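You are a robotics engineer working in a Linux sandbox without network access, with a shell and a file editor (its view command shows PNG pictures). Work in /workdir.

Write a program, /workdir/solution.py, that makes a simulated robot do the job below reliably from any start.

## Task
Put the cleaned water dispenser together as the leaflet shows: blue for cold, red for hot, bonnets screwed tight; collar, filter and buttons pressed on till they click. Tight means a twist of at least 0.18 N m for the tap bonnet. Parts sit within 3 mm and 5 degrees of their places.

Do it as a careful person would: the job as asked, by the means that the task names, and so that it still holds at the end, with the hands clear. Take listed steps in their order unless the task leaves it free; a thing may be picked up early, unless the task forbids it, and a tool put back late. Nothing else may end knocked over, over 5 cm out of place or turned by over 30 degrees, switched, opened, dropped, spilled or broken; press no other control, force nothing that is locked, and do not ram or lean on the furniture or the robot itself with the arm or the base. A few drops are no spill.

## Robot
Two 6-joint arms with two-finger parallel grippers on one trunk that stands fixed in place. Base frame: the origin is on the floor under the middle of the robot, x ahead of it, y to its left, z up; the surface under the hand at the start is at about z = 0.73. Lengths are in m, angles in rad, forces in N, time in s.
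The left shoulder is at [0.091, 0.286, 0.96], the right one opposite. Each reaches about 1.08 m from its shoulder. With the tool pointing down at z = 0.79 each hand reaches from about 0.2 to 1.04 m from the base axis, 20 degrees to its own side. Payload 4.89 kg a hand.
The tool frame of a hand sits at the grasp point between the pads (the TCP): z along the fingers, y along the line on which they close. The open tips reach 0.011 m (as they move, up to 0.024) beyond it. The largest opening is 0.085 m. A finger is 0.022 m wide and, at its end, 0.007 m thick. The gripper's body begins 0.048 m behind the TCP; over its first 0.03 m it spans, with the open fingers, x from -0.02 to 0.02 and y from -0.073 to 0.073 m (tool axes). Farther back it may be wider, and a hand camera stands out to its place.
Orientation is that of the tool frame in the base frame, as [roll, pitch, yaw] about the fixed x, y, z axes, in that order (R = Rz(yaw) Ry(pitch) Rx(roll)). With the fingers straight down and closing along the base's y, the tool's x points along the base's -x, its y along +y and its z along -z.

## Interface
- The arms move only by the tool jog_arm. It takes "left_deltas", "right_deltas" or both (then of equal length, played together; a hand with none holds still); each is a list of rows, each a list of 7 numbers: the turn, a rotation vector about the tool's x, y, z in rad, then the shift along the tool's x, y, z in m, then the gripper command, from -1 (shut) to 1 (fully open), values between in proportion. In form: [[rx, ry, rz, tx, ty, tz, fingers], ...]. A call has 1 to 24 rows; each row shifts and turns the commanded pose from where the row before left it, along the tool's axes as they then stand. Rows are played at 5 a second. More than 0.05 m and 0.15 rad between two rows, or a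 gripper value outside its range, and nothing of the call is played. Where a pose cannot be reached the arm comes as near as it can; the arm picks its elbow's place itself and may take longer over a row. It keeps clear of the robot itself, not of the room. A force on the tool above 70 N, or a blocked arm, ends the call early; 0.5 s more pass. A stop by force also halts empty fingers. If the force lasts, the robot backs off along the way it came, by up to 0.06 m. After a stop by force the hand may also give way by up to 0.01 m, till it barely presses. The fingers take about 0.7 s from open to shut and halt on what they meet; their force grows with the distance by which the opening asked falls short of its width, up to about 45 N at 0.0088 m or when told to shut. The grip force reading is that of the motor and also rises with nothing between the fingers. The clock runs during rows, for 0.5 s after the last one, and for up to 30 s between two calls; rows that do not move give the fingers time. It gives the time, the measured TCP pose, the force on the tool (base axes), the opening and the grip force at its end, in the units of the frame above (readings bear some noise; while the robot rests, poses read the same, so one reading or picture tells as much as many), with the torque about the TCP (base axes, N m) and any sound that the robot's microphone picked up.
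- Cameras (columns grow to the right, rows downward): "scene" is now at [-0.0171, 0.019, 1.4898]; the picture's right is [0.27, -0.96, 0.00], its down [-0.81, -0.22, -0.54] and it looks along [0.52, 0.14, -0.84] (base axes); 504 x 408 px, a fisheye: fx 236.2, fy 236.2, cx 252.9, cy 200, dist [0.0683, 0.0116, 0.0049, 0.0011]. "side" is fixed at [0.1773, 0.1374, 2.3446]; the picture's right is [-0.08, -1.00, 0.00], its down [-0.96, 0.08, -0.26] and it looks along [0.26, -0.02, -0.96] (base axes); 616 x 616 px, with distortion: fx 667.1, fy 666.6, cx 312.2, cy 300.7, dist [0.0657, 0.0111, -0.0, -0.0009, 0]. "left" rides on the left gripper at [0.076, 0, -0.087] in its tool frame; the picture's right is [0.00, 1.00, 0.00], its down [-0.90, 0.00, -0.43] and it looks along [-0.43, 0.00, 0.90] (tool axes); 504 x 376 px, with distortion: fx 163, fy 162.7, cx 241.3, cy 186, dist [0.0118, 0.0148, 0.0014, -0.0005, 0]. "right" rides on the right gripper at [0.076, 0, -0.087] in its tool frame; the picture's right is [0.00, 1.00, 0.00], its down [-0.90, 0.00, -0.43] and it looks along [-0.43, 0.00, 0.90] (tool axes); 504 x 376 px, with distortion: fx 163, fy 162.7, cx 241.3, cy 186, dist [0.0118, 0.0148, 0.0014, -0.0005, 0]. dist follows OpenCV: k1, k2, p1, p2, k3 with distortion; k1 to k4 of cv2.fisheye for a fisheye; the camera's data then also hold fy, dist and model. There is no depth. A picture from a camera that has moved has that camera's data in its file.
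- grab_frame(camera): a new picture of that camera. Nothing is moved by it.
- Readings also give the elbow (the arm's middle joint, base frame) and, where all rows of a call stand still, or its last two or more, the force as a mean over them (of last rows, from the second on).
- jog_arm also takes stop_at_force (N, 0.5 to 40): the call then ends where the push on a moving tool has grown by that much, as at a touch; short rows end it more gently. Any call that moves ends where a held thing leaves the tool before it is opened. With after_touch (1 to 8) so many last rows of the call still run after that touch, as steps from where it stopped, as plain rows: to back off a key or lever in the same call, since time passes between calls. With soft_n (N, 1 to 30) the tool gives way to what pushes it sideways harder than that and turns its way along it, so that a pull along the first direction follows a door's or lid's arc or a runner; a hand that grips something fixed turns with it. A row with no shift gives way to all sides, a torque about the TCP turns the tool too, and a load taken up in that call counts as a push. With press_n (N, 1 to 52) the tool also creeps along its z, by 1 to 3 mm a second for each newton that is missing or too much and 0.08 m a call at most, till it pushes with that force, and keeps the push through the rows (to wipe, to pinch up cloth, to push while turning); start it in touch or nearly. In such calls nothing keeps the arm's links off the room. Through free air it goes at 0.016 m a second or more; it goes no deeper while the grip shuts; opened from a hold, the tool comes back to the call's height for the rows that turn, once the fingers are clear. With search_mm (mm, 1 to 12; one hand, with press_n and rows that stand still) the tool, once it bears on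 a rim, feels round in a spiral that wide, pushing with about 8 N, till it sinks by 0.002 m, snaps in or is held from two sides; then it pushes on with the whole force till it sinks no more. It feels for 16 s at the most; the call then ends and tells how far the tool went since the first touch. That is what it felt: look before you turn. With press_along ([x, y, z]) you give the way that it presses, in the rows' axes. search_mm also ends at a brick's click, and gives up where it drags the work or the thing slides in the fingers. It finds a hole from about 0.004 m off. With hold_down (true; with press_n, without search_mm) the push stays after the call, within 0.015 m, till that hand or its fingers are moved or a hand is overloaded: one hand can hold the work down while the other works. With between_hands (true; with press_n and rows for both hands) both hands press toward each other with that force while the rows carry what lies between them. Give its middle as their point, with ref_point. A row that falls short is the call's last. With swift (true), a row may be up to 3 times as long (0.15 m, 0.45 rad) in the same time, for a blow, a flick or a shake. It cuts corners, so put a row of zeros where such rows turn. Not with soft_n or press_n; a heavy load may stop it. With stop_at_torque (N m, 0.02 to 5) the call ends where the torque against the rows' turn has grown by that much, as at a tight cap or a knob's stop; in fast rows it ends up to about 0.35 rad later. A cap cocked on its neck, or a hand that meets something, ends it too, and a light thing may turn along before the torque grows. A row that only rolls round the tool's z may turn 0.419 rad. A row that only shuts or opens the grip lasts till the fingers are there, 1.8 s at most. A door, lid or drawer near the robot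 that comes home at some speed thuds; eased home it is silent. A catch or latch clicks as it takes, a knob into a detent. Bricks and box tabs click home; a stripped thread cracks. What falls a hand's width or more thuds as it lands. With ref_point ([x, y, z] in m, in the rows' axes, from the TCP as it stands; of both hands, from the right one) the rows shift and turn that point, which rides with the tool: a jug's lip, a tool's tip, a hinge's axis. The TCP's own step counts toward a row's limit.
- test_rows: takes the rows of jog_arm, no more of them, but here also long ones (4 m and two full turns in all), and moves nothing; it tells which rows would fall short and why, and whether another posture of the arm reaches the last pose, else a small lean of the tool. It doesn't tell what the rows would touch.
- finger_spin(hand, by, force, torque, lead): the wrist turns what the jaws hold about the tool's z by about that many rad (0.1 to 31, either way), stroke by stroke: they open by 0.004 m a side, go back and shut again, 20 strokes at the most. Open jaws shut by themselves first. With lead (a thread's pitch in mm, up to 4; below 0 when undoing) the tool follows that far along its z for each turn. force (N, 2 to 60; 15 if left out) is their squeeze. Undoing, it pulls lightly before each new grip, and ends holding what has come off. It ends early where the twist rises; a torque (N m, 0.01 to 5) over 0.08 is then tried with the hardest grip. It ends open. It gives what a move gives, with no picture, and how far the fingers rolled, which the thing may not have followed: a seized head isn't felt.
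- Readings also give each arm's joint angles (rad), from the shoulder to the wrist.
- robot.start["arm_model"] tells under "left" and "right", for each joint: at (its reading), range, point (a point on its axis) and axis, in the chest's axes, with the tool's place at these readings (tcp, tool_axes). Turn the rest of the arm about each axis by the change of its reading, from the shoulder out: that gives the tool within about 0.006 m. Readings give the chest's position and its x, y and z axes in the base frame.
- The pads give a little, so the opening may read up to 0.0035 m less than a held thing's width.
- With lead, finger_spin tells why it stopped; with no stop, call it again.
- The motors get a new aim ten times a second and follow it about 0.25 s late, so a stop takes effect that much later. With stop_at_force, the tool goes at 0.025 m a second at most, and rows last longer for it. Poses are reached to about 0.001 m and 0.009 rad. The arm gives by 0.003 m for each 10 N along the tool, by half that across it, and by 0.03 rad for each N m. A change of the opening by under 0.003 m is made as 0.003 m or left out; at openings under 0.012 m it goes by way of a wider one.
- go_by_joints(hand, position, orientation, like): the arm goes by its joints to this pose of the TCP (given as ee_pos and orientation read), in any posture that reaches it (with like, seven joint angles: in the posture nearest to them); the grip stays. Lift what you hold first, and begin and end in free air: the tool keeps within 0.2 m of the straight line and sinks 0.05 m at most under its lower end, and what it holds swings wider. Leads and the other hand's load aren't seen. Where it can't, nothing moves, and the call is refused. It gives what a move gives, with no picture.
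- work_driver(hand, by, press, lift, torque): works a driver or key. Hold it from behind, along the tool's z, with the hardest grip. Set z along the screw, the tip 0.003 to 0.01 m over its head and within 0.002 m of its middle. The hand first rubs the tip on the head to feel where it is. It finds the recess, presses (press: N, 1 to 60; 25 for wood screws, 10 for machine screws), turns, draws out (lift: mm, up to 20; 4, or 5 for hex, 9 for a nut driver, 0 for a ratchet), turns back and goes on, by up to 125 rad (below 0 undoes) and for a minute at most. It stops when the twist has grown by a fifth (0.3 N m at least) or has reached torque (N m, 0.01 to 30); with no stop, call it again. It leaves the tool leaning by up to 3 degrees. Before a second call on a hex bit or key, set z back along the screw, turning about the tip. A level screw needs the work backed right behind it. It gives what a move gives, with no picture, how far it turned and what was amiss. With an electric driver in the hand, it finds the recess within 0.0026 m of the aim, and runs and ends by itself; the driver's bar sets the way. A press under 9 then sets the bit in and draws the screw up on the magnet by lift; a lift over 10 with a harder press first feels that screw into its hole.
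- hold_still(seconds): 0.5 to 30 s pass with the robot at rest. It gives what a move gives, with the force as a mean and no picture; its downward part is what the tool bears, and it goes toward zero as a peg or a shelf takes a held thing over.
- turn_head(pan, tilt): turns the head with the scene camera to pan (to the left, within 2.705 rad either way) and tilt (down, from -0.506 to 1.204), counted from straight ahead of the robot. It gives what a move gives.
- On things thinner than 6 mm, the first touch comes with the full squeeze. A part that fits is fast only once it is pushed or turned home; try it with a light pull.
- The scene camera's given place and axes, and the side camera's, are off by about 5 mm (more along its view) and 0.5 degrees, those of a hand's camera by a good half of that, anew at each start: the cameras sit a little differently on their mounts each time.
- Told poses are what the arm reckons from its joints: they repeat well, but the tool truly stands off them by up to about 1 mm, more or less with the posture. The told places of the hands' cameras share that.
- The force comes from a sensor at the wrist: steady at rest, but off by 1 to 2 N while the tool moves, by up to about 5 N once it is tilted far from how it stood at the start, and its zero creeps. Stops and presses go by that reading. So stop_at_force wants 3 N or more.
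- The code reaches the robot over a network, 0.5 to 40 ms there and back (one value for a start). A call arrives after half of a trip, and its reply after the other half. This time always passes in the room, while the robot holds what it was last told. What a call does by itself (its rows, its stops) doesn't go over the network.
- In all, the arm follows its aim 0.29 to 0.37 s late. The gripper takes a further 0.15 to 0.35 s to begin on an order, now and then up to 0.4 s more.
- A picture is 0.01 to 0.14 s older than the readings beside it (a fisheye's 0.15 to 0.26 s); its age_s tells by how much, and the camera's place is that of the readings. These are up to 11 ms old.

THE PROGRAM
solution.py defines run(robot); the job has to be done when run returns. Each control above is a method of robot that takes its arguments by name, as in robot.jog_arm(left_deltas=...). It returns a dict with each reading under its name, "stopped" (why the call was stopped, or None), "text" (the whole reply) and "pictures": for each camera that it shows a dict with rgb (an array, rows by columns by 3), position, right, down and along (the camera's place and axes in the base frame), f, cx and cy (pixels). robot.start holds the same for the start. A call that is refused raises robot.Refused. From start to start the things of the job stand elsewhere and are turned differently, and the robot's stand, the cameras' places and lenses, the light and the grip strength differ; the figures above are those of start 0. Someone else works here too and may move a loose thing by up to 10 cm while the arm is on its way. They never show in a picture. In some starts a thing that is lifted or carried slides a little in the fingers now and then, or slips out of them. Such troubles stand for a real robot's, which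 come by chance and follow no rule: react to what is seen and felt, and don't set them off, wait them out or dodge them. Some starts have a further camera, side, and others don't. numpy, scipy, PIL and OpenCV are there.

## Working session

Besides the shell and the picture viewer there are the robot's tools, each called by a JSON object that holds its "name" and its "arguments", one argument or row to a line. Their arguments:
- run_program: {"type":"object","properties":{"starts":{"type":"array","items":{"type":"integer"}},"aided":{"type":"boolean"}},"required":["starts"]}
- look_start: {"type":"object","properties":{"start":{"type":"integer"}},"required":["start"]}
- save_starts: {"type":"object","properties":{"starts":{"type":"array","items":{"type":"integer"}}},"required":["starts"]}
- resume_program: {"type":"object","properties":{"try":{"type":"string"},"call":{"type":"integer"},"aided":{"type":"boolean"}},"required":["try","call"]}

Start 0 reads:
time: 0.0
left_ee_pos: [0.6439, 0.4187, 1.0644]
left_orientation: [-3.142, 0.0, 3.141]
left_force: [0.0, 0.0, 0.0]
left_wrist_torque: [0.0, 0.0, 0.0]
left_gripper_width: 0.0851
left_gripper_force: 0.1
left_joint angles: [-0.23, 0.195, 0.0, 1.555, 1.751, 1.571, -0.23]
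left_elbow: [0.1419, 0.4319, 1.3768]
right_ee_pos: [0.5476, -0.1187, 1.0651]
right_orientation: [3.141, 0.002, -3.14]
right_force: [0.0, 0.0, 0.0]
right_wrist_torque: [0.0, 0.0, 0.0]
right_gripper_width: 0.0851
right_gripper_force: 0.1
right_joint angles: [0.318, 0.169, 0.0, 1.587, 1.758, 1.571, 0.316]
right_elbow: [0.1261, -0.391, 1.379]
chest position: [-0.0001, -0.0, 0.9599]
chest axes: [[1.0, 0.0, 0.0], [0.0, 1.0, 0.0], [0.0, 0.0, 1.0]]
head pan, tilt: [0.271, 1.0]
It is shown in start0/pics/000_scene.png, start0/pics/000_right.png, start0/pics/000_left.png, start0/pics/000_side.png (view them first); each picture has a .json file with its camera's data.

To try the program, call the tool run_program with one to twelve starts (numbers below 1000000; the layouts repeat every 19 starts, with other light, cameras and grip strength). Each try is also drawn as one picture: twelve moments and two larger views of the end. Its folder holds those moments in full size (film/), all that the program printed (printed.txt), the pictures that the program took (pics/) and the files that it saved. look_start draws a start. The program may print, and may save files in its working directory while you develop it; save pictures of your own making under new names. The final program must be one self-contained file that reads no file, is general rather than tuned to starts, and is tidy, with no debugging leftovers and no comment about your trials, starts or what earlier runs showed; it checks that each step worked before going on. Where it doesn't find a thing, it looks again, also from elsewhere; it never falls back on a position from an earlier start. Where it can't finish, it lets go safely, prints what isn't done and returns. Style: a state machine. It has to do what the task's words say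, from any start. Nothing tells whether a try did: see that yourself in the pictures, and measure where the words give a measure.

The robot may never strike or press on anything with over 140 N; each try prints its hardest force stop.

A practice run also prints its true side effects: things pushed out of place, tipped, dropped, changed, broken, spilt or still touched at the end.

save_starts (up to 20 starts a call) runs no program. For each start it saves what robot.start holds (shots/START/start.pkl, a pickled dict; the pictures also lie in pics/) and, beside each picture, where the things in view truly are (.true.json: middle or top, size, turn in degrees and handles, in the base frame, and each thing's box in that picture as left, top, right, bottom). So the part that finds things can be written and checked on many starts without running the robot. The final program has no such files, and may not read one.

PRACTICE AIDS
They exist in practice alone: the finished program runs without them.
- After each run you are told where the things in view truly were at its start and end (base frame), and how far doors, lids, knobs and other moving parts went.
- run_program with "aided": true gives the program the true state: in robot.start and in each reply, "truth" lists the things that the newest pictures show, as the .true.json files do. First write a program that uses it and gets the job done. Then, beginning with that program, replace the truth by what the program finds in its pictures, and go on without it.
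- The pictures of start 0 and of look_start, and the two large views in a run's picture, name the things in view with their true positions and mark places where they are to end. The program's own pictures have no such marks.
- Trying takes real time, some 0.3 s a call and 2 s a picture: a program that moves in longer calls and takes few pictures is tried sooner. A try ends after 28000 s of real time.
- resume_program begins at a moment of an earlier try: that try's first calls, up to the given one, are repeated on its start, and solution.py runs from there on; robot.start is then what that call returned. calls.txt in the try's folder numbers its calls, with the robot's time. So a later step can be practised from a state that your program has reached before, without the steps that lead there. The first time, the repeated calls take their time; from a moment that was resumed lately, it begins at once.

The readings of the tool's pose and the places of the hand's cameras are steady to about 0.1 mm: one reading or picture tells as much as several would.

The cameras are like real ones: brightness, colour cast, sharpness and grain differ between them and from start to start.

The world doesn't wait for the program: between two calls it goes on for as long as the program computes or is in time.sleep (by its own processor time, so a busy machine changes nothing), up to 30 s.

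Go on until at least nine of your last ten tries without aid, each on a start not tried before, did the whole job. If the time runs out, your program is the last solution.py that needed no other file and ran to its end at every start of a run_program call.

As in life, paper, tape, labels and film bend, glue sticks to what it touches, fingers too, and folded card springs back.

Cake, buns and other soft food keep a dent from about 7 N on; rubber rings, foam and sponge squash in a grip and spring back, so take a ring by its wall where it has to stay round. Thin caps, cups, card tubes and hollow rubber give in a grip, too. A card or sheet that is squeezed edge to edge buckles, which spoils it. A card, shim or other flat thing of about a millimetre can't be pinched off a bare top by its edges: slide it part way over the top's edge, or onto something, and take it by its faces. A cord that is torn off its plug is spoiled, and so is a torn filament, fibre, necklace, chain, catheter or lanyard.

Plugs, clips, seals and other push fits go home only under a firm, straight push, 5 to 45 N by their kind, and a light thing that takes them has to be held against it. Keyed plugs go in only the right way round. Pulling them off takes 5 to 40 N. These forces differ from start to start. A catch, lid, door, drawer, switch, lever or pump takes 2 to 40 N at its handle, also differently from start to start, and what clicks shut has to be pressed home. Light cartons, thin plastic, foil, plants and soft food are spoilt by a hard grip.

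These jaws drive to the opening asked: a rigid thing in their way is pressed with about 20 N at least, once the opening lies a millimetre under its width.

```bash
cd /workdir; ls -laR . | head -50; cat start0/pics/*.json; nproc; python3 -V
```

```text
.:
total 16
drwxr-xr-x  4 agent agent 4096 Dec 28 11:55 .
drwxr-xr-x 22 root  root  4096 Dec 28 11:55 ..
drwxr-xr-x  2 agent agent 4096 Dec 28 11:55 pics
drwxr-xr-x  3 agent agent 4096 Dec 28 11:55 start0

./pics:
total 8
drwxr-xr-x 2 agent agent 4096 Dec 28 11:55 .
drwxr-xr-x 4 agent agent 4096 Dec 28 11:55 ..

./start0:
total 12
drwxr-xr-x 3 agent agent 4096 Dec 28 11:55 .
drwxr-xr-x 4 agent agent 4096 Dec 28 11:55 ..
drwxr-xr-x 2 agent agent 4096 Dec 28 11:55 pics

./start0/pics:
total 1300
drwxr-xr-x 2 agent agent   4096 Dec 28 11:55 .
drwxr-xr-x 3 agent agent   4096 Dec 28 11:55 ..
-rw-r--r-- 1 agent agent    272 Jan  1  1970 000_left.json
-rw-r--r-- 1 agent agent 250896 Jan  1  1970 000_left.png
-rw-r--r-- 1 agent agent    272 Jan  1  1970 000_right.json
-rw-r--r-- 1 agent agent 270170 Jan  1  1970 000_right.png
-rw-r--r-- 1 agent agent    271 Jan  1  1970 000_scene.json
-rw-r--r-- 1 agent agent 313435 Jan  1  1970 000_scene.png
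-rw-r--r-- 1 agent agent    275 Jan  1  1970 000_side.json
-rw-r--r-- 1 agent agent 465957 Jan  1  1970 000_side.png
{"position": [0.5667, 0.4195, 1.1509], "right": [0.0004, 1.0, 0.0002], "down": [0.902, -0.0005, 0.4319], "along": [0.4319, -0.0001, -0.902], "f": 163.0, "cx": 241.3, "cy": 186.0, "fy": 162.7, "dist": [0.0118, 0.0148, 0.0014, -0.0005, 0], "model": "radial", "age_s": 0.072}{"position": [0.4716, -0.12, 1.1509], "right": [-0.0012, 1.0, 0.0007], "down": [0.9013, 0.0007, 0.4334], "along": [0.4334, 0.0012, -0.9013], "f": 163.0, "cx": 241.3, "cy": 186.0, "fy": 162.7, "dist": [0.0118, 0.0148, 0.0014, -0.0005, 0], "model": "radial", "age_s": 0.061}{"position": [-0.0171, 0.019, 1.4898], "right": [0.2665, -0.9638, 0.0], "down": [-0.811, -0.2243, -0.5404], "along": [0.5208, 0.144, -0.8414], "f": 236.2, "cx": 252.9, "cy": 200.0, "fy": 236.2, "dist": [0.0683, 0.0116, 0.0049, 0.0011], "model": "fisheye", "age_s": 0.211}{"position": [0.1773, 0.1374, 2.3446], "right": [-0.0842, -0.9964, 0.0], "down": [-0.9612, 0.0812, -0.2637], "along": [0.2627, -0.0222, -0.9646], "f": 667.1, "cx": 312.2, "cy": 300.7, "fy": 666.6, "dist": [0.0657, 0.0111, -0.0, -0.0009, 0], "model": "radial", "age_s": 0.078}2
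Python 3.13.15
```

View /workdir/start0/pics/000_scene.png

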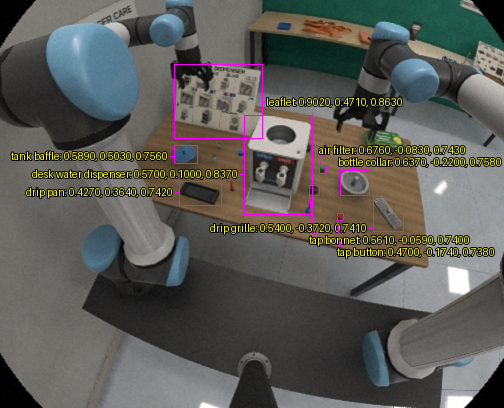

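View /workdir/start0/pics/000_right.png

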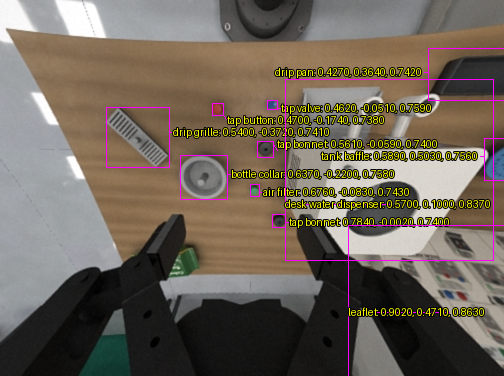

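View /workdir/start0/pics/000_left.png

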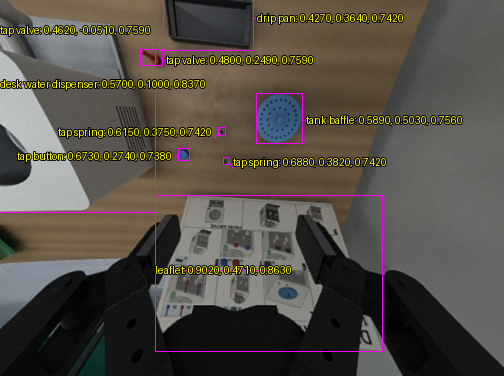

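View /workdir/start0/pics/000_side.png

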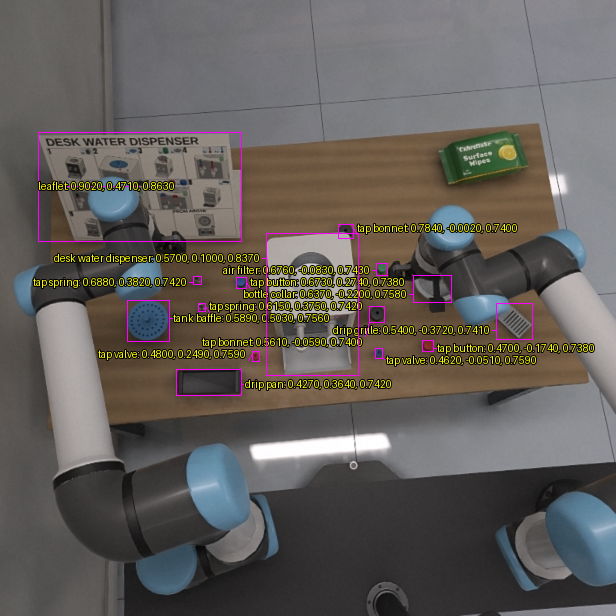

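{"name": "save_starts", "arguments": {
  "starts": [0,1,2,3,4,5,6,7,8,9,10,11,12,13,14,15,16,17,18]
}}

```text
shots/0: start.pkl, pics/000_scene.true.json, pics/000_right.true.json, pics/000_left.true.json, pics/000_side.true.json
shots/1: start.pkl, pics/000_scene.true.json, pics/000_right.true.json, pics/000_left.true.json, pics/000_side.true.json
shots/2: start.pkl, pics/000_scene.true.json, pics/000_right.true.json, pics/000_left.true.json, pics/000_side.true.json
shots/3: start.pkl, pics/000_scene.true.json, pics/000_right.true.json, pics/000_left.true.json, pics/000_side.true.json
shots/4: start.pkl, pics/000_scene.true.json, pics/000_right.true.json, pics/000_left.true.json, pics/000_side.true.json
shots/5: start.pkl, pics/000_scene.true.json, pics/000_right.true.json, pics/000_left.true.json, pics/000_side.true.json
shots/6: start.pkl, pics/000_scene.true.json, pics/000_right.true.json, pics/000_left.true.json, pics/000_side.true.json
shots/7: start.pkl, pics/000_scene.true.json, pics/000_right.true.json, pics/000_left.true.json, pics/000_side.true.json
shots/8: start.pkl, pics/000_scene.true.json, pics/000_right.true.json, pics/000_left.true.json, pics/000_side.true.json
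shots/9: start.pkl, pics/000_scene.true.json, pics/000_right.true.json, pics/000_left.true.json, pics/000_side.true.json
shots/10: start.pkl, pics/000_scene.true.json, pics/000_right.true.json, pics/000_left.true.json, pics/000_side.true.json
shots/11: start.pkl, pics/000_scene.true.json, pics/000_right.true.json, pics/000_left.true.json, pics/000_side.true.json
shots/12: start.pkl, pics/000_scene.true.json, pics/000_right.true.json, pics/000_left.true.json, pics/000_side.true.json
shots/13: start.pkl, pics/000_scene.true.json, pics/000_right.true.json, pics/000_left.true.json, pics/000_side.true.json
shots/14: start.pkl, pics/000_scene.true.json, pics/000_right.true.json, pics/000_left.true.json, pics/000_side.true.json
shots/15: start.pkl, pics/000_scene.true.json, pics/000_right.true.json, pics/000_left.true.json, pics/000_side.true.json
shots/16: start.pkl, pics/000_scene.true.json, pics/000_right.true.json, pics/000_left.true.json, pics/000_side.true.json
shots/17: start.pkl, pics/000_scene.true.json, pics/000_right.true.json, pics/000_left.true.json, pics/000_side.true.json
shots/18: start.pkl, pics/000_scene.true.json, pics/000_right.true.json, pics/000_left.true.json, pics/000_side.true.json
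```

{"name": "look_start", "arguments": {
  "start": 1
}}

```text
time: 0.0
left_ee_pos: [0.6405, 0.3167, 1.1037]
left_orientation: [3.14, -0.002, -3.141]
left_force: [0.0, 0.0, 0.0]
left_wrist_torque: [0.0, 0.0, 0.0]
left_gripper_width: 0.0852
left_gripper_force: 0.0
left_joint angles: [-0.052, 0.199, 0.0, 1.45, 1.648, 1.573, -0.052]
left_elbow: [0.144, 0.4167, 1.3768]
right_ee_pos: [0.5357, -0.1648, 1.1559]
right_orientation: [3.142, 0.0, -3.142]
right_force: [0.0, 0.0, 0.0]
right_wrist_torque: [0.0, 0.0, 0.0]
right_gripper_width: 0.0852
right_gripper_force: 0.0
right_joint angles: [0.241, 0.073, 0.0, 1.461, 1.534, 1.571, 0.241]
right_elbow: [0.0889, -0.4058, 1.384]
chest position: [0.0001, 0.0, 0.96]
chest axes: [[1.0, 0.0, 0.0], [0.0, 1.0, 0.0], [0.0, 0.0, 1.0]]
head pan, tilt: [0.03, 0.93]
pictures: runs/002_start1/pics/000_scene.png, runs/002_start1/pics/000_right.png, runs/002_start1/pics/000_left.png, runs/002_start1/pics/000_side.png
```

```bash
cd /workdir; cat shots/0/pics/000_side.true.json; echo; python3 -c "
import pickle
d=pickle.load(open('shots/0/start.pkl','rb'))
for k,v in d.items():
    if k=='pictures':
        for c,p in v.items(): print(c,{a:(b if a!='rgb' else b.shape) for a,b in p.items()})
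    else: print(k,repr(v))
"; pip list 2>/dev/null; ls shots/*/pics/*side.png; free -g
```

```text
{"time_s": 0.0, "things": [{"name": "tank baffle", "centre": [0.589, 0.503, 0.756], "size": [0.1, 0.1, 0.052], "yaw": -92.0, "tilt": 0, "foot_top_z": [0.73, 0.782], "box": [127, 300, 169, 341]}, {"name": "tap valve", "centre": [0.462, -0.051, 0.759], "size": [0.018, 0.018, 0.058], "yaw": -124.0, "tilt": 0, "foot_top_z": [0.73, 0.788], "box": [375, 348, 382, 358]}, {"name": "tap spring", "centre": [0.688, 0.382, 0.742], "size": [0.014, 0.014, 0.024], "yaw": 71.0, "tilt": 0, "foot_top_z": [0.73, 0.754], "box": [193, 276, 201, 284]}, {"name": "tap valve", "centre": [0.48, 0.249, 0.759], "size": [0.018, 0.018, 0.058], "yaw": 142.0, "tilt": 0, "foot_top_z": [0.73, 0.788], "box": [252, 351, 259, 361]}, {"name": "tap spring", "centre": [0.615, 0.375, 0.742], "size": [0.014, 0.014, 0.024], "yaw": 70.0, "tilt": 0, "foot_top_z": [0.73, 0.754], "box": [198, 303, 205, 311]}, {"name": "drip pan", "centre": [0.427, 0.364, 0.742], "size": [0.15, 0.058, 0.024], "yaw": -94.0, "tilt": 0, "foot_top_z": [0.73, 0.754], "box": [176, 369, 241, 395]}, {"name": "drip grille", "centre": [0.54, -0.372, 0.741], "size": [0.141, 0.05, 0.023], "yaw": 39.0, "tilt": 0, "foot_top_z": [0.73, 0.753], "box": [496, 303, 532, 339]}, {"name": "bottle collar", "centre": [0.637, -0.22, 0.758], "size": [0.124, 0.124, 0.056], "yaw": -178.0, "tilt": 0, "foot_top_z": [0.73, 0.786], "box": [413, 275, 451, 302]}, {"name": "air filter", "centre": [0.676, -0.083, 0.743], "size": [0.024, 0.024, 0.026], "yaw": -122.0, "tilt": 0, "foot_top_z": [0.73, 0.756], "box": [376, 263, 387, 275]}, {"name": "tap bonnet", "centre": [0.784, -0.002, 0.74], "size": [0.036, 0.036, 0.02], "yaw": 23.0, "tilt": 0, "foot_top_z": [0.73, 0.75], "box":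 [338, 224, 353, 238]}, {"name": "tap button", "centre": [0.673, 0.274, 0.738], "size": [0.025, 0.024, 0.016], "yaw": 87.0, "tilt": 0, "foot_top_z": [0.73, 0.746], "box": [236, 277, 246, 288]}, {"name": "tap bonnet", "centre": [0.561, -0.059, 0.74], "size": [0.036, 0.036, 0.02], "yaw": -161.0, "tilt": 0, "foot_top_z": [0.73, 0.75], "box": [369, 306, 384, 322]}, {"name": "tap button", "centre": [0.47, -0.174, 0.738], "size": [0.025, 0.024, 0.016], "yaw": -146.0, "tilt": 0, "foot_top_z": [0.73, 0.746], "box": [422, 340, 433, 351]}, {"name": "desk water dispenser", "centre": [0.57, 0.1, 0.837], "size": [0.19, 0.28, 0.215], "yaw": -90.0, "tilt": 0, "foot_top_z": [0.73, 0.945], "box": [266, 233, 358, 375]}, {"name": "leaflet", "centre": [0.902, 0.471, 0.863], "size": [0.42, 0.193, 0.265], "yaw": -94.0, "tilt": 0, "foot_top_z": [0.73, 0.995], "box": [38, 132, 241, 241]}]}
stopped None
text 'time: 0.0\nleft_ee_pos: [0.6439, 0.4187, 1.0644]\nleft_orientation: [-3.142, 0.0, 3.141]\nleft_force: [0.0, 0.0, 0.0]\nleft_wrist_torque: [0.0, 0.0, 0.0]\nleft_gripper_width: 0.0851\nleft_gripper_force: 0.1\nleft_joint angles: [-0.23, 0.195, 0.0, 1.555, 1.751, 1.571, -0.23]\nleft_elbow: [0.1419, 0.4319, 1.3768]\nright_ee_pos: [0.5476, -0.1187, 1.0651]\nright_orientation: [3.141, 0.002, -3.14]\nright_force: [0.0, 0.0, 0.0]\nright_wrist_torque: [0.0, 0.0, 0.0]\nright_gripper_width: 0.0851\nright_gripper_force: 0.1\nright_joint angles: [0.318, 0.169, 0.0, 1.587, 1.758, 1.571, 0.316]\nright_elbow: [0.1261, -0.391, 1.379]\nchest position: [-0.0001, -0.0, 0.9599]\nchest axes: [[1.0, 0.0, 0.0], [0.0, 1.0, 0.0], [0.0, 0.0, 1.0]]\nhead pan, tilt: [0.271, 1.0]'
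time 0.0
left_ee_pos [0.6439, 0.4187, 1.0644]
left_orientation [-3.142, 0.0, 3.141]
left_force [0.0, 0.0, 0.0]
left_wrist_torque [0.0, 0.0, 0.0]
left_gripper_width 0.0851
left_gripper_force 0.1
left_joint angles [-0.23, 0.195, 0.0, 1.555, 1.751, 1.571, -0.23]
left_elbow [0.1419, 0.4319, 1.3768]
right_ee_pos [0.5476, -0.1187, 1.0651]
right_orientation [3.141, 0.002, -3.14]
right_force [0.0, 0.0, 0.0]
right_wrist_torque [0.0, 0.0, 0.0]
right_gripper_width 0.0851
right_gripper_force 0.1
right_joint angles [0.318, 0.169, 0.0, 1.587, 1.758, 1.571, 0.316]
right_elbow [0.1261, -0.391, 1.379]
chest position [-0.0001, -0.0, 0.9599]
chest axes [[1.0, 0.0, 0.0], [0.0, 1.0, 0.0], [0.0, 0.0, 1.0]]
head pan, tilt [0.271, 1.0]
scene {'position': array([-0.0171,  0.019 ,  1.4898]), 'right': array([ 0.2665, -0.9638,  0.    ]), 'down': array([-0.811 , -0.2243, -0.5404]), 'along': array([ 0.5208,  0.144 , -0.8414]), 'f': 236.2, 'cx': 252.9, 'cy': 200.0, 'fy': 236.2, 'dist': array([0.0683, 0.0116, 0.0049, 0.0011]), 'model': 'fisheye', 'age_s': 0.211, 'rgb': (408, 504, 3)}
right {'position': array([ 0.4716, -0.12  ,  1.1509]), 'right': array([-1.2e-03,  1.0e+00,  7.0e-04]), 'down': array([9.013e-01, 7.000e-04, 4.334e-01]), 'along': array([ 0.4334,  0.0012, -0.9013]), 'f': 163.0, 'cx': 241.3, 'cy': 186.0, 'fy': 162.7, 'dist': array([ 0.0118,  0.0148,  0.0014, -0.0005,  0.    ]), 'model': 'radial', 'age_s': 0.061, 'rgb': (376, 504, 3)}
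left {'position': array([0.5667, 0.4195, 1.1509]), 'right': array([4.e-04, 1.e+00, 2.e-04]), 'down': array([ 9.020e-01, -5.000e-04,  4.319e-01]), 'along': array([ 4.319e-01, -1.000e-04, -9.020e-01]), 'f': 163.0, 'cx': 241.3, 'cy': 186.0, 'fy': 162.7, 'dist': array([ 0.0118,  0.0148,  0.0014, -0.0005,  0.    ]), 'model': 'radial', 'age_s': 0.072, 'rgb': (376, 504, 3)}
side {'position': array([0.1773, 0.1374, 2.3446]), 'right': array([-0.0842, -0.9964,  0.    ]), 'down': array([-0.9612,  0.0812, -0.2637]), 'along': array([ 0.2627, -0.0222, -0.9646]), 'f': 667.1, 'cx': 312.2, 'cy': 300.7, 'fy': 666.6, 'dist': array([ 0.0657,  0.0111, -0.    , -0.0009,  0.    ]), 'model': 'radial', 'age_s': 0.078, 'rgb': (616, 616, 3)}
arm_model {'left': {'at': [-0.22969, 0.19548, 0.0, 1.55579, 1.75126, 1.5708, -0.22951], 'range': [[-2.96706, 2.96706], [-1.65806, 1.95477], [0.0, 0.0], [0.03491, 2.86234], [-1.15192, 4.76475], [-2.96706, 2.96706], [-3.05433, 3.05433]], 'point': [[0.06, 0.42, 0.0], [0.0914, 0.2856, 0.0], [0.0914, 0.2856, 0.0], [0.142, 0.432, 0.4169], [0.5175, 0.5198, 0.3465], [0.5464, 0.3961, 0.3465], [0.6438, 0.4189, 0.2466]], 'axis': [[0.0, 0.0, -1.0], [-0.2277, 0.9737, 0.0], [0.0, 0.0, 0.0], [-0.2277, 0.9737, 0.0], [0.2277, -0.9737, 0.0], [0.9737, 0.2277, 0.0001], [-0.0001, 0.0, 1.0]], 'slides': [False, False, False, False, False, False, False], 'tcp': [0.6438, 0.4189, 0.1045], 'tool_axes': [[-1.0, -0.0001, -0.0001], [-0.0001, 1.0, 0.0], [0.0001, 0.0, -1.0]]}, 'right': {'at': [0.3173, 0.1693, 0.0, 1.58616, 1.75702, 1.57062, 0.31556], 'range': [[-2.96706, 2.96706], [-1.65806, 1.95477], [0.0, 0.0], [0.03491, 2.86234], [-1.15192, 4.76475], [-2.96706, 2.96706], [-3.05433, 3.05433]], 'point': [[0.06, -0.42, 0.0], [0.017, -0.2889, 0.0], [0.017, -0.2889, 0.0], [0.1259, -0.391, 0.4189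], [0.492, -0.2708, 0.347], [0.4524, -0.1501, 0.347], [0.5475, -0.1189, 0.2471]], 'axis': [[0.0, 0.0, 1.0], [-0.312, 0.9501, 0.0], [0.0, 0.0, 0.0], [-0.312, 0.9501, 0.0], [0.312, -0.9501, 0.0], [-0.9501, -0.312, -0.0015], [0.0014, 0.0006, -1.0]], 'slides': [False, False, False, False, False, False, False], 'tcp': [0.5477, -0.1188, 0.1051], 'tool_axes': [[-1.0, -0.0017, -0.0014], [-0.0017, 1.0, 0.0006], [0.0014, 0.0006, -1.0]]}}
shots/0/pics/000_side.png
shots/1/pics/000_side.png
shots/10/pics/000_side.png
shots/11/pics/000_side.png
shots/12/pics/000_side.png
shots/13/pics/000_side.png
shots/14/pics/000_side.png
shots/15/pics/000_side.png
shots/16/pics/000_side.png
shots/17/pics/000_side.png
shots/18/pics/000_side.png
shots/2/pics/000_side.png
shots/3/pics/000_side.png
shots/4/pics/000_side.png
shots/5/pics/000_side.png
shots/6/pics/000_side.png
shots/7/pics/000_side.png
shots/8/pics/000_side.png
shots/9/pics/000_side.png
               total        used        free      shared  buff/cache   available
Mem:               3           0           3           0           0           3
Swap:              0           0           0
```

View /workdir/runs/002_start1/pics/000_side.png

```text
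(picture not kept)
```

```bash
cd /workdir; python3 -c "
import json,glob,pickle
for s in range(19):
    th={}
    for c in ['side','scene','left','right']:
        for t in json.load(open(f'shots/{s}/pics/000_{c}.true.json'))['things']:
            th[(t['name'],tuple(t['centre']))]=t
    d=pickle.load(open(f'shots/{s}/start.pkl','rb'))
    print('START',s,d['left_ee_pos'],d['right_ee_pos'],d['head pan, tilt'], list(d['pictures']))
    print('   '+'; '.join(f\"{t['name'].split()[-1]} {t['centre'][0]},{t['centre'][1]} y{t['yaw']:.0f}\"+(f\" T{t['tilt']}\" if t['tilt'] else '') for k,t in sorted(th.items())))
    print('   ',sorted(set((t['name'].split()[-1],tuple(t['size']),t['foot_top_z'][0]) for t in th.values())) if s<3 else '')
"; python3 -m pip list 2>/dev/null; python3 -c "
import cv2,scipy,numpy,PIL;print(cv2.__version__,scipy.__version__,numpy.__version__,PIL.__version__)"; which gcc g++ cc; python3 -c "import torch" ; python3 -c "import matplotlib"; python3 -c "import mujoco"
```

```text
START 0 [0.6439, 0.4187, 1.0644] [0.5476, -0.1187, 1.0651] [0.271, 1.0] ['scene', 'right', 'left', 'side']
   filter 0.676,-0.083 y-122; collar 0.637,-0.22 y-178; dispenser 0.57,0.1 y-90; grille 0.54,-0.372 y39; pan 0.427,0.364 y-94; leaflet 0.902,0.471 y-94; baffle 0.589,0.503 y-92; bonnet 0.561,-0.059 y-161; bonnet 0.784,-0.002 y23; button 0.47,-0.174 y-146; button 0.673,0.274 y87; spring 0.615,0.375 y70; spring 0.688,0.382 y71; valve 0.462,-0.051 y-124; valve 0.48,0.249 y142
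    [('baffle', (0.1, 0.1, 0.052), 0.73), ('bonnet', (0.036, 0.036, 0.02), 0.73), ('button', (0.025, 0.024, 0.016), 0.73), ('collar', (0.124, 0.124, 0.056), 0.73), ('dispenser', (0.19, 0.28, 0.215), 0.73), ('filter', (0.024, 0.024, 0.026), 0.73), ('grille', (0.141, 0.05, 0.023), 0.73), ('leaflet', (0.42, 0.193, 0.265), 0.73), ('pan', (0.15, 0.058, 0.024), 0.73), ('spring', (0.014, 0.014, 0.024), 0.73), ('valve', (0.018, 0.018, 0.058), 0.73)]
START 1 [0.6405, 0.3167, 1.1037] [0.5357, -0.1648, 1.1559] [0.03, 0.93] ['scene', 'right', 'left', 'side']
   filter 0.395,-0.225 y-59; collar 0.725,-0.255 y-42; dispenser 0.57,0.05 y-90; grille 0.518,-0.363 y90; pan 0.441,0.432 y77; leaflet 0.844,0.389 y-85; baffle 0.64,0.402 y-85; bonnet 0.448,-0.117 y-106; bonnet 0.587,-0.225 y149; button 0.39,0.201 y-162; button 0.698,0.205 y22; spring 0.456,0.172 y43; spring 0.503,0.309 y-146; valve 0.695,0.291 y50; valve 0.716,-0.095 y-179
    [('baffle', (0.1, 0.1, 0.052), 0.73), ('bonnet', (0.036, 0.036, 0.02), 0.73), ('button', (0.025, 0.024, 0.016), 0.73), ('collar', (0.124, 0.124, 0.056), 0.73), ('dispenser', (0.19, 0.28, 0.215), 0.73), ('filter', (0.024, 0.024, 0.026), 0.73), ('grille', (0.141, 0.05, 0.023), 0.73), ('leaflet', (0.42, 0.193, 0.265), 0.73), ('pan', (0.15, 0.058, 0.024), 0.73), ('spring', (0.014, 0.014, 0.024), 0.73), ('valve', (0.018, 0.018, 0.058), 0.73)]
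START 2 [0.5328, 0.1744, 1.1012] [0.5958, -0.2989, 1.1021] [0.143, 0.841] ['scene', 'right', 'left', 'side']
   filter 0.268,-0.149 y-13; collar 0.502,-0.328 y-99; dispenser 0.47,0.0 y-90; grille 0.366,-0.252 y-97; pan 0.361,0.379 y-180; leaflet 0.804,0.27 y-85; baffle 0.51,0.276 y11; bonnet 0.355,-0.365 y23; bonnet 0.453,-0.154 y24; button 0.345,-0.134 y169; button 0.382,0.167 y48; spring 0.285,0.007 y79; spring 0.337,0.126 y90; valve 0.445,0.158 y-127; valve 0.599,-0.203 y-41
    [('baffle', (0.1, 0.1, 0.052), 0.73), ('bonnet', (0.036, 0.036, 0.02), 0.73), ('button', (0.025, 0.024, 0.016), 0.73), ('collar', (0.124, 0.124, 0.056), 0.73), ('dispenser', (0.19, 0.28, 0.215), 0.73), ('filter', (0.024, 0.024, 0.026), 0.73), ('grille', (0.141, 0.05, 0.023), 0.73), ('leaflet', (0.42, 0.193, 0.265), 0.73), ('pan', (0.15, 0.058, 0.024), 0.73), ('spring', (0.014, 0.014, 0.024), 0.73), ('valve', (0.018, 0.018, 0.058), 0.73)]
START 3 [0.5087, 0.2358, 1.073] [0.5305, -0.1816, 1.1586] [-0.037, 0.796] ['scene', 'right', 'left', 'side']
   filter 0.643,0.184 y-124; collar 0.706,0.318 y168; dispenser 0.78,-0.05 y90; grille 0.887,0.299 y-16; pan 0.841,-0.471 y109; leaflet 0.472,-0.341 y102; wipes 0.4,0.43 y98; baffle 0.709,-0.301 y6; bonnet 0.806,0.116 y-97; bonnet 0.905,0.158 y-35; button 0.843,-0.237 y-111; button 0.86,0.082 y117; spring 0.888,-0.293 y136; spring 0.946,-0.217 y-4; valve 0.647,-0.194 y77; valve 0.704,-0.2 y-69
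    
START 4 [0.5252, 0.3397, 1.1495] [0.5491, -0.1126, 1.1042] [0.227, 0.77] ['scene', 'right', 'left', 'side']
   filter 1.008,0.142 y34; collar 0.663,0.491 y-9; dispenser 0.83,0.1 y90; grille 0.922,0.292 y88; pan 0.834,-0.331 y-175; leaflet 0.484,-0.243 y85; baffle 0.774,-0.162 y42; bonnet 0.709,0.241 y-129; bonnet 0.745,0.31 y-27; button 0.543,0.285 y-26; button 0.948,-0.028 y-170; spring 0.637,0.004 y97; spring 0.995,-0.044 y-156; valve 0.889,0.44 y113; valve 0.912,-0.16 y-158
    
START 5 [0.5258, 0.1944, 1.1358] [0.6136, -0.2989, 1.1506] [-0.358, 0.869] ['scene', 'right', 'left', 'side']
   filter 0.836,0.038 y124; collar 0.62,0.165 y59; dispenser 0.73,-0.1 y90; grille 0.858,0.15 y-139; pan 0.832,-0.474 y-121; leaflet 0.409,-0.428 y84; baffle 0.639,-0.42 y-153; bonnet 0.575,0.317 y-102; bonnet 0.757,0.31 y-113; button 0.601,0.024 y93; button 0.763,-0.235 y-125; spring 0.666,-0.558 y77; spring 0.763,-0.336 y-177; valve 0.631,-0.327 y97; valve 0.743,0.237 y63
    
START 6 [0.5362, 0.1641, 1.1091] [0.5164, -0.2189, 1.1225] [-0.218, 0.929] ['scene', 'right', 'left', 'side']
   filter 0.403,-0.377 y-118; collar 0.779,-0.466 y-87; dispenser 0.57,-0.1 y-90; grille 0.56,-0.292 y-66; pan 0.494,0.109 y-75; leaflet 0.875,0.185 y-89; baffle 0.611,0.275 y-43; bonnet 0.466,-0.238 y142; bonnet 0.748,-0.248 y-22; button 0.365,-0.119 y107; button 0.387,0.013 y53; spring 0.645,0.105 y54; spring 0.717,0.184 y-153; valve 0.419,0.151 y-85; valve 0.669,-0.323 y-69
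    
START 7 [0.5357, 0.3321, 1.0641] [0.5396, -0.1519, 1.0689] [0.157, 0.972] ['scene', 'right', 'left', 'side']
   collar 0.584,-0.24 y-155; dispenser 0.57,0.0 y-90; grille 0.433,-0.216 y77; pan 0.506,0.188 y-90; leaflet 0.91,0.306 y-96; baffle 0.66,0.293 y148; bonnet 0.385,-0.021 y-36; bonnet 0.452,-0.419 y-38; button 0.394,0.101 y-153; button 0.661,0.171 y-141; spring 0.441,0.141 y-76; spring 0.576,0.153 y-45; valve 0.426,0.194 y152; valve 0.53,0.404 y135
    
START 8 [0.6268, 0.2919, 1.1308] [0.539, -0.1541, 1.1562] [0.262, 0.96] ['scene', 'right', 'left', 'side']
   filter 0.561,-0.263 y21; collar 0.75,-0.183 y-91; dispenser 0.57,0.1 y-90; grille 0.418,-0.148 y-97; pan 0.442,0.49 y-106; leaflet 0.853,0.488 y-79; baffle 0.635,0.306 y-86; bonnet 0.496,-0.197 y-40; bonnet 0.593,-0.11 y174; button 0.417,-0.299 y22; button 0.446,0.281 y-171; spring 0.497,0.271 y110; valve 0.545,0.361 y152; valve 0.586,-0.057 y42
    
START 9 [0.5765, 0.4232, 1.151] [0.5408, -0.1504, 1.1497] [0.342, 0.998] ['scene', 'right', 'left', 'side']
   filter 0.693,-0.08 y-175; collar 0.673,-0.214 y-172; dispenser 0.57,0.1 y-90; grille 0.418,-0.162 y-90; pan 0.413,0.329 y-80; leaflet 0.832,0.481 y-94; baffle 0.612,0.352 y-122; bonnet 0.479,-0.09 y9; bonnet 0.589,-0.072 y-175; button 0.485,-0.18 y176; button 0.511,0.262 y-79; spring 0.482,0.49 y16; spring 0.634,0.244 y-126; valve 0.412,0.52 y-43; valve 0.55,-0.278 y-152
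    
START 10 [0.5869, 0.1665, 1.0886] [0.6041, -0.4189, 1.0603] [0.093, 1.03] ['scene', 'right', 'left', 'side']
   filter 0.639,-0.207 y-34; collar 0.619,-0.439 y19; dispenser 0.52,-0.05 y-90; grille 0.408,-0.258 y94; pan 0.444,0.164 y128; leaflet 0.838,0.338 y-81; wipes 0.9,-0.53 y-82; baffle 0.594,0.197 y-67; bonnet 0.456,-0.408 y-52; bonnet 0.604,-0.282 y2; button 0.327,-0.131 y21; button 0.398,0.344 y-150; spring 0.32,0.311 y68; spring 0.735,0.051 y155; valve 0.545,0.104 y106; valve 0.805,-0.178 y-30
    
START 11 [0.5408, 0.1491, 1.0988] [0.6212, -0.266, 1.0675] [0.023, 0.831] ['scene', 'right', 'left', 'side']
   filter 0.944,0.025 y46; collar 0.821,-0.195 y111; dispenser 0.67,0.1 y-90; grille 0.522,-0.245 y-109; pan 0.585,0.477 y-33; baffle 0.796,0.451 y16; bonnet 0.586,-0.066 y-146; bonnet 0.665,-0.317 y174; button 0.504,-0.124 y-137; button 0.884,0.142 y74; spring 0.74,0.222 y147; spring 0.849,0.039 y65; valve 0.49,-0.058 y106; valve 0.499,0.194 y97
    
START 12 [0.5165, 0.2166, 1.1169] [0.5402, -0.2533, 1.0804] [-0.077, 0.913] ['scene', 'right', 'left', 'side']
   filter 0.511,-0.301 y-106; collar 0.822,-0.473 y-78; dispenser 0.67,-0.05 y-90; grille 0.639,-0.335 y91; pan 0.766,0.145 y127; baffle 0.705,0.339 y141; bonnet 0.539,-0.225 y84; bonnet 0.749,-0.197 y-45; button 0.494,0.089 y-47; button 0.578,0.154 y128; spring 0.484,0.235 y-178; spring 0.67,0.165 y-41; valve 0.622,0.109 y-34; valve 0.649,-0.221 y47
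    
START 13 [0.5817, 0.4133, 1.1403] [0.5877, -0.2127, 1.1439] [0.075, 0.784] ['scene', 'right', 'left', 'side']
   filter 0.602,0.134 y-136; collar 0.623,0.368 y57; dispenser 0.78,0.05 y90; grille 0.845,0.388 y97; pan 0.807,-0.155 y157; leaflet 0.488,-0.239 y89; wipes 0.4,0.53 y98; baffle 0.81,-0.297 y-29; bonnet 0.92,0.253 y-110; bonnet 0.965,0.086 y57; button 0.797,0.267 y159; button 0.921,-0.221 y129; spring 0.713,-0.294 y-79; spring 0.925,-0.299 y134; valve 0.581,0.006 y135; valve 0.719,0.245 y-164
    
START 14 [0.6151, 0.2619, 1.146] [0.6805, -0.3476, 1.0661] [0.075, 1.007] ['scene', 'right', 'left', 'side']
   filter 0.798,-0.142 y88; collar 0.912,-0.391 y6; dispenser 0.72,0.0 y-90; grille 0.653,-0.296 y118; pan 0.579,0.226 y105; baffle 0.767,0.301 y164; bonnet 0.671,-0.181 y144; bonnet 0.907,-0.135 y66; button 0.533,-0.022 y104; button 0.768,0.403 y0; spring 0.708,0.186 y-13; spring 0.857,0.268 y135; valve 0.546,0.076 y-28; valve 0.551,-0.182 y-17
    
START 15 [0.5676, 0.1763, 1.158] [0.6269, -0.2739, 1.1069] [0.353, 0.714] ['scene', 'right', 'left', 'side']
   filter 0.443,-0.13 y154; collar 0.792,-0.202 y-97; dispenser 0.62,0.0 y-90; grille 0.446,-0.341 y91; pan 0.477,0.324 y110; baffle 0.686,0.397 y117; bonnet 0.446,-0.183 y75; bonnet 0.594,-0.317 y-4; button 0.68,-0.345 y13; button 0.738,0.13 y105; spring 0.546,0.157 y-61; spring 0.613,0.21 y92; valve 0.503,-0.234 y54; valve 0.668,0.25 y58
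    
START 16 [0.5324, 0.1756, 1.1429] [0.5295, -0.2675, 1.1396] [0.267, 1.009] ['scene', 'right', 'left', 'side']
   filter 0.507,-0.128 y-81; collar 0.641,-0.148 y-48; dispenser 0.52,0.05 y-90; grille 0.361,-0.257 y-75; pan 0.48,0.323 y89; baffle 0.66,0.366 y99; bonnet 0.334,-0.068 y156; bonnet 0.491,-0.285 y36; button 0.432,-0.087 y-11; button 0.486,0.434 y-112; spring 0.346,0.046 y120; spring 0.633,0.197 y101; valve 0.44,0.174 y96; valve 0.487,-0.087 y-87
    
START 17 [0.5955, 0.1287, 1.0692] [0.4799, -0.2913, 1.1548] [-0.129, 0.913] ['scene', 'right', 'left', 'side']
   filter 0.456,-0.321 y-91; collar 0.704,-0.359 y-97; dispenser 0.57,0.0 y-90; grille 0.528,-0.397 y-179; pan 0.457,0.224 y-118; leaflet 0.905,0.337 y-88; baffle 0.672,0.421 y130; bonnet 0.382,-0.172 y169; bonnet 0.459,-0.188 y-82; button 0.411,-0.374 y33; button 0.764,0.083 y165; spring 0.639,0.243 y42; spring 0.731,0.229 y-53; valve 0.58,0.151 y-125; valve 0.738,-0.101 y-105
    
START 18 [0.5193, 0.2114, 1.074] [0.4959, -0.2608, 1.0951] [-0.093, 0.841] ['scene', 'right', 'left', 'side']
   collar 0.767,-0.408 y75; dispenser 0.67,-0.05 y-90; grille 0.549,-0.324 y105; pan 0.508,0.327 y-87; baffle 0.79,0.225 y97; bonnet 0.641,-0.379 y91; bonnet 0.689,-0.265 y161; button 0.62,-0.196 y-89; button 0.689,0.262 y-166; spring 0.517,0.093 y-92; spring 0.589,0.184 y-7; valve 0.686,0.202 y145; valve 0.859,0.058 y-34
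    
4.12.0 1.16.1 2.3.5 12.3.0which: no gcc in (/usr/local/sbin:/usr/local/bin:/usr/sbin:/usr/bin:/sbin:/bin)
which: no g++ in (/usr/local/sbin:/usr/local/bin:/usr/sbin:/usr/bin:/sbin:/bin)
which: no cc in (/usr/local/sbin:/usr/local/bin:/usr/sbin:/usr/bin:/sbin:/bin)
Traceback (most recent call last):
  File "<string>", line 1, in <module>
    import torch
ModuleNotFoundError: No module named 'torch'
Traceback (most recent call last):
  File "<string>", line 1, in <module>
    import matplotlib
ModuleNotFoundError: No module named 'matplotlib'
```

```bash
cd /workdir; mkdir -p tmp; python3 -c "
import cv2,numpy as np
ims=[cv2.imread(f'shots/{s}/pics/000_side.png') for s in range(19)]
ims=[i[60:460] for i in ims]
for k in range(2):
    sub=ims[k*9:k*9+9]
    cv2.imwrite(f'tmp/sides{k}.png',np.vstack([np.hstack(sub[r*3:r*3+3]) for r in range(3)]))
"
```

```text
(no output)
```

View /workdir/tmp/sides0.png

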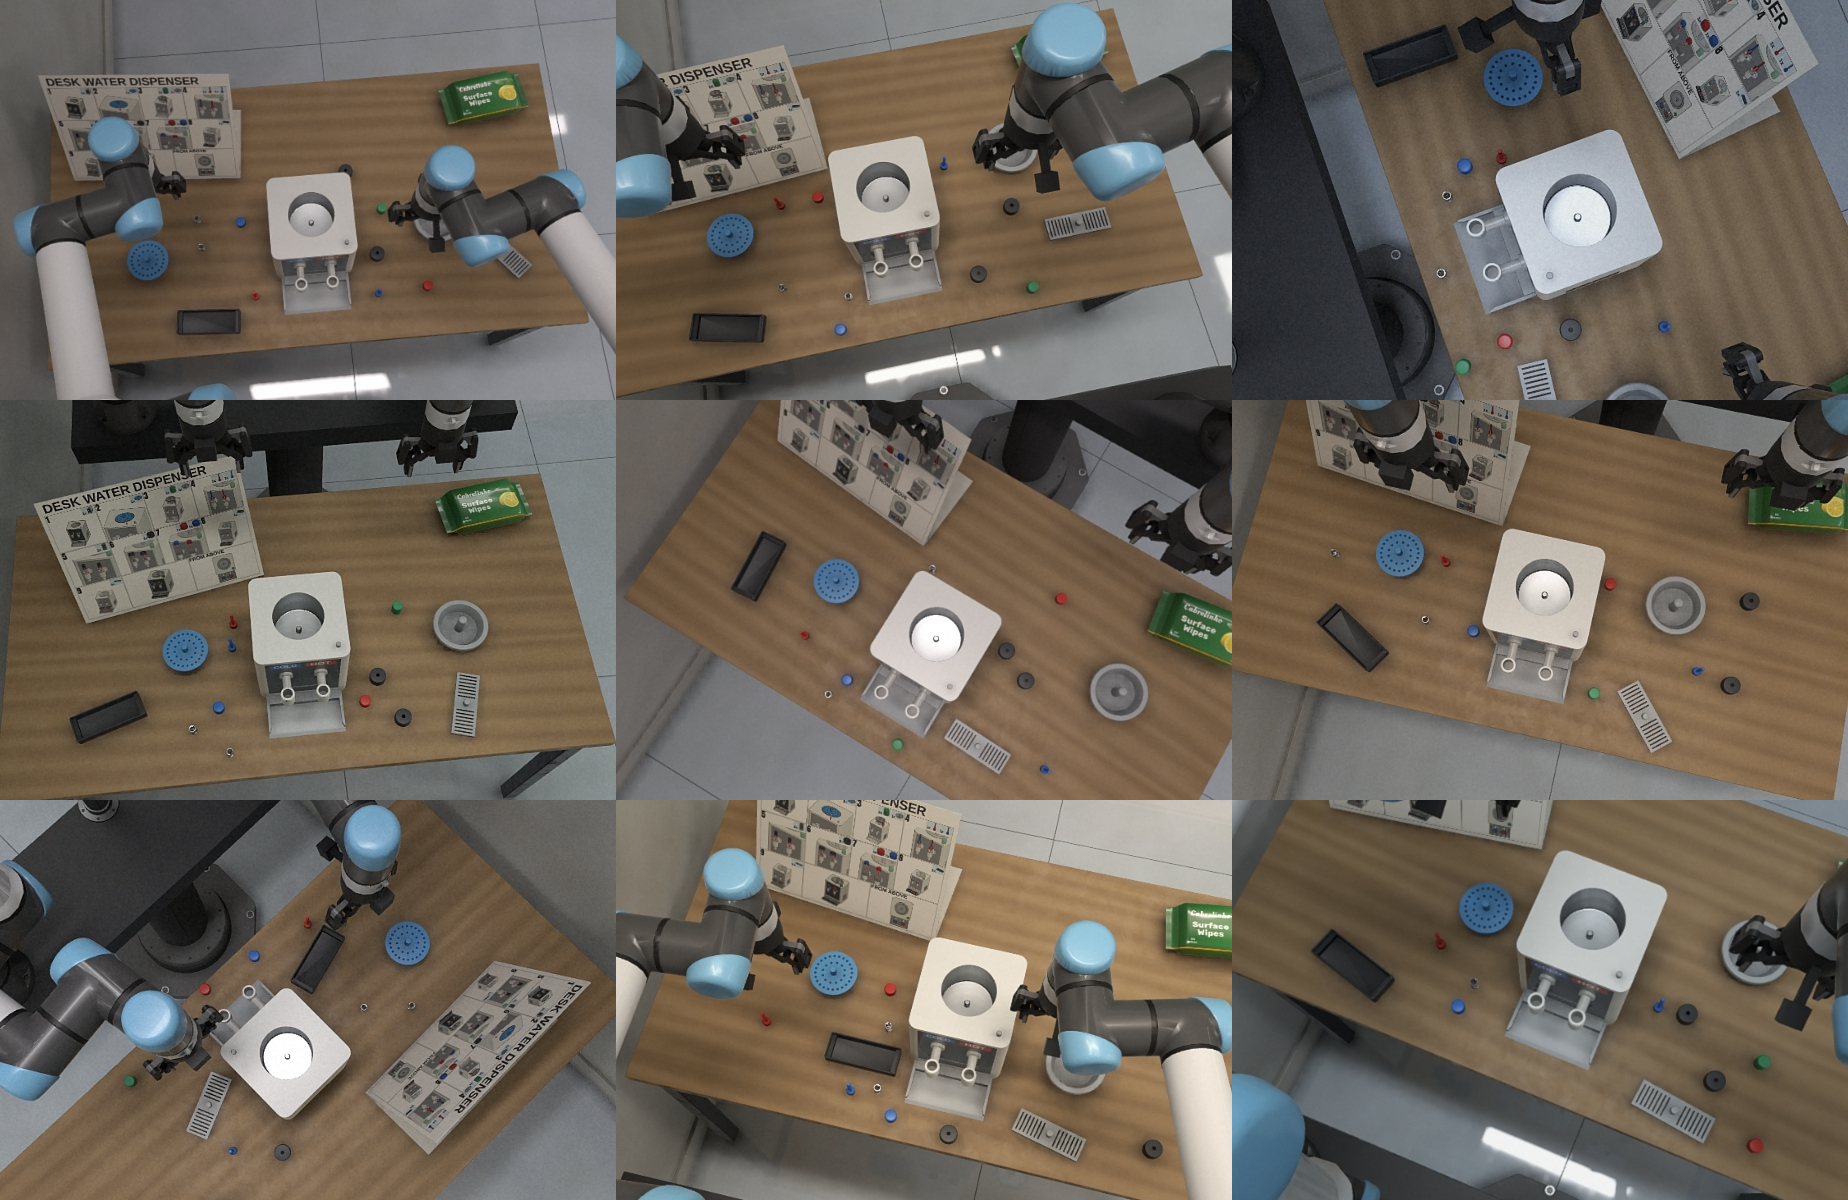

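```bash
cd /workdir; mkdir -p dev; cat > dev/x_lib.py <<'EOF'
import numpy as np, cv2, pickle
from scipy.spatial.transform import Rotation as Rot
np.set_printoptions(precision=4, suppress=True, linewidth=160)
DOWN = np.diag([-1., 1., -1.])
def Rz(a): return Rot.from_rotvec([0,0,a]).as_matrix()
def Ry(a): return Rot.from_rotvec([0,a,0]).as_matrix()
def Rx(a): return Rot.from_rotvec([a,0,0]).as_matrix()
CAM=np.array([0.076,0,-0.087])
class X:
    def __init__(s, robot):
        s.r=robot; s.last=robot.start; s.grip={'left':1.,'right':1.}; s.n=0
    def pose(s,h):
        return np.array(s.last[h+'_ee_pos']), Rot.from_euler('xyz',s.last[h+'_orientation']).as_matrix()
    def rows(s,h,p,R,step=0.04,turn=0.12,g=None):
        p0,R0=s.pose(h); g=s.grip[h] if g is None else g
        rv=Rot.from_matrix(R0.T@R).as_rotvec(); d=np.array(p)-p0
        n=int(max(1,np.ceil(np.linalg.norm(d)/step),np.ceil(np.linalg.norm(rv)/turn)))
        out=[];Rc=R0
        for i in range(n):
            out.append([*(rv/n),*(Rc.T@d/n),g]); Rc=Rc@Rot.from_rotvec(rv/n).as_matrix()
        return [[float(v) for v in r] for r in out]
    def jog(s,h,rows,**k):
        for i in range(0,len(rows),24):
            s.last=s.r.jog_arm(**{h+'_deltas':rows[i:i+24]},**k)
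            if s.last['stopped']: print('STOP',s.last['stopped']); break
        return s.last
    def move(s,h,p,R=None,**k):
        if R is None: R=s.pose(h)[1]
        kk={a:k.pop(a) for a in ('step','turn','g') if a in k}
        s.jog(h,s.rows(h,p,R,**kk),**k)
        p1,R1=s.pose(h)
        print('move',h,np.array(p),'err mm',(p1-p)*1e3,'rot',Rot.from_matrix(R.T@R1).as_rotvec(),'F',s.last[h+'_force'],'t',s.last['time'],'pics',list(s.last.get('pictures',{})))
    def fingers(s,h,g):
        s.grip[h]=g; s.jog(h,[[0,0,0,0,0,0,g]]*2); print('grip',s.last[h+'_gripper_width'],s.last[h+'_gripper_force'])
    def snap(s,c,name):
        r=s.r.grab_frame(camera=c); p=r['pictures'][c]
        pickle.dump({'pic':p,'read':{k:v for k,v in s.last.items() if k!='pictures'}},open(f'{name}.pkl','wb'))
        cv2.imwrite(f'{name}.png',p['rgb'][...,::-1]); return p
EOF
cat dev/x_lib.py > solution.py; cat >> solution.py <<'EOF'
def run(robot):
    x=X(robot); h='left'
    print(robot.start.keys())
    Rl=Rz(np.radians(-4)); c=np.array([0.902,0.471,0.73])
    R=Rl@Ry(-np.radians(62))@DOWN
    x.move(h,[0.66,0.45,1.05],R)
    print(x.last['text']); print(x.last.keys())
    x.fingers(h,1)
    for k,(v,) in enumerate([(0.80,),(0.52,),(0.25,)]):
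        for j,u in enumerate([0.14,0.045,-0.045,-0.14][::1 if k%2==0 else -1]):
            face=c+Rl@np.array([-0.0965*(1-v),u,0.265*v])
            n=Rl@np.array([-0.94,0,0.34])
            cam=face+n*0.15
            x.move(h,cam-R@CAM,R)
            x.snap(h,f'leaf_{k}_{j}')
    x.move(h,[0.6,0.45,1.05],R)
EOF
```

```text
(no output)
```

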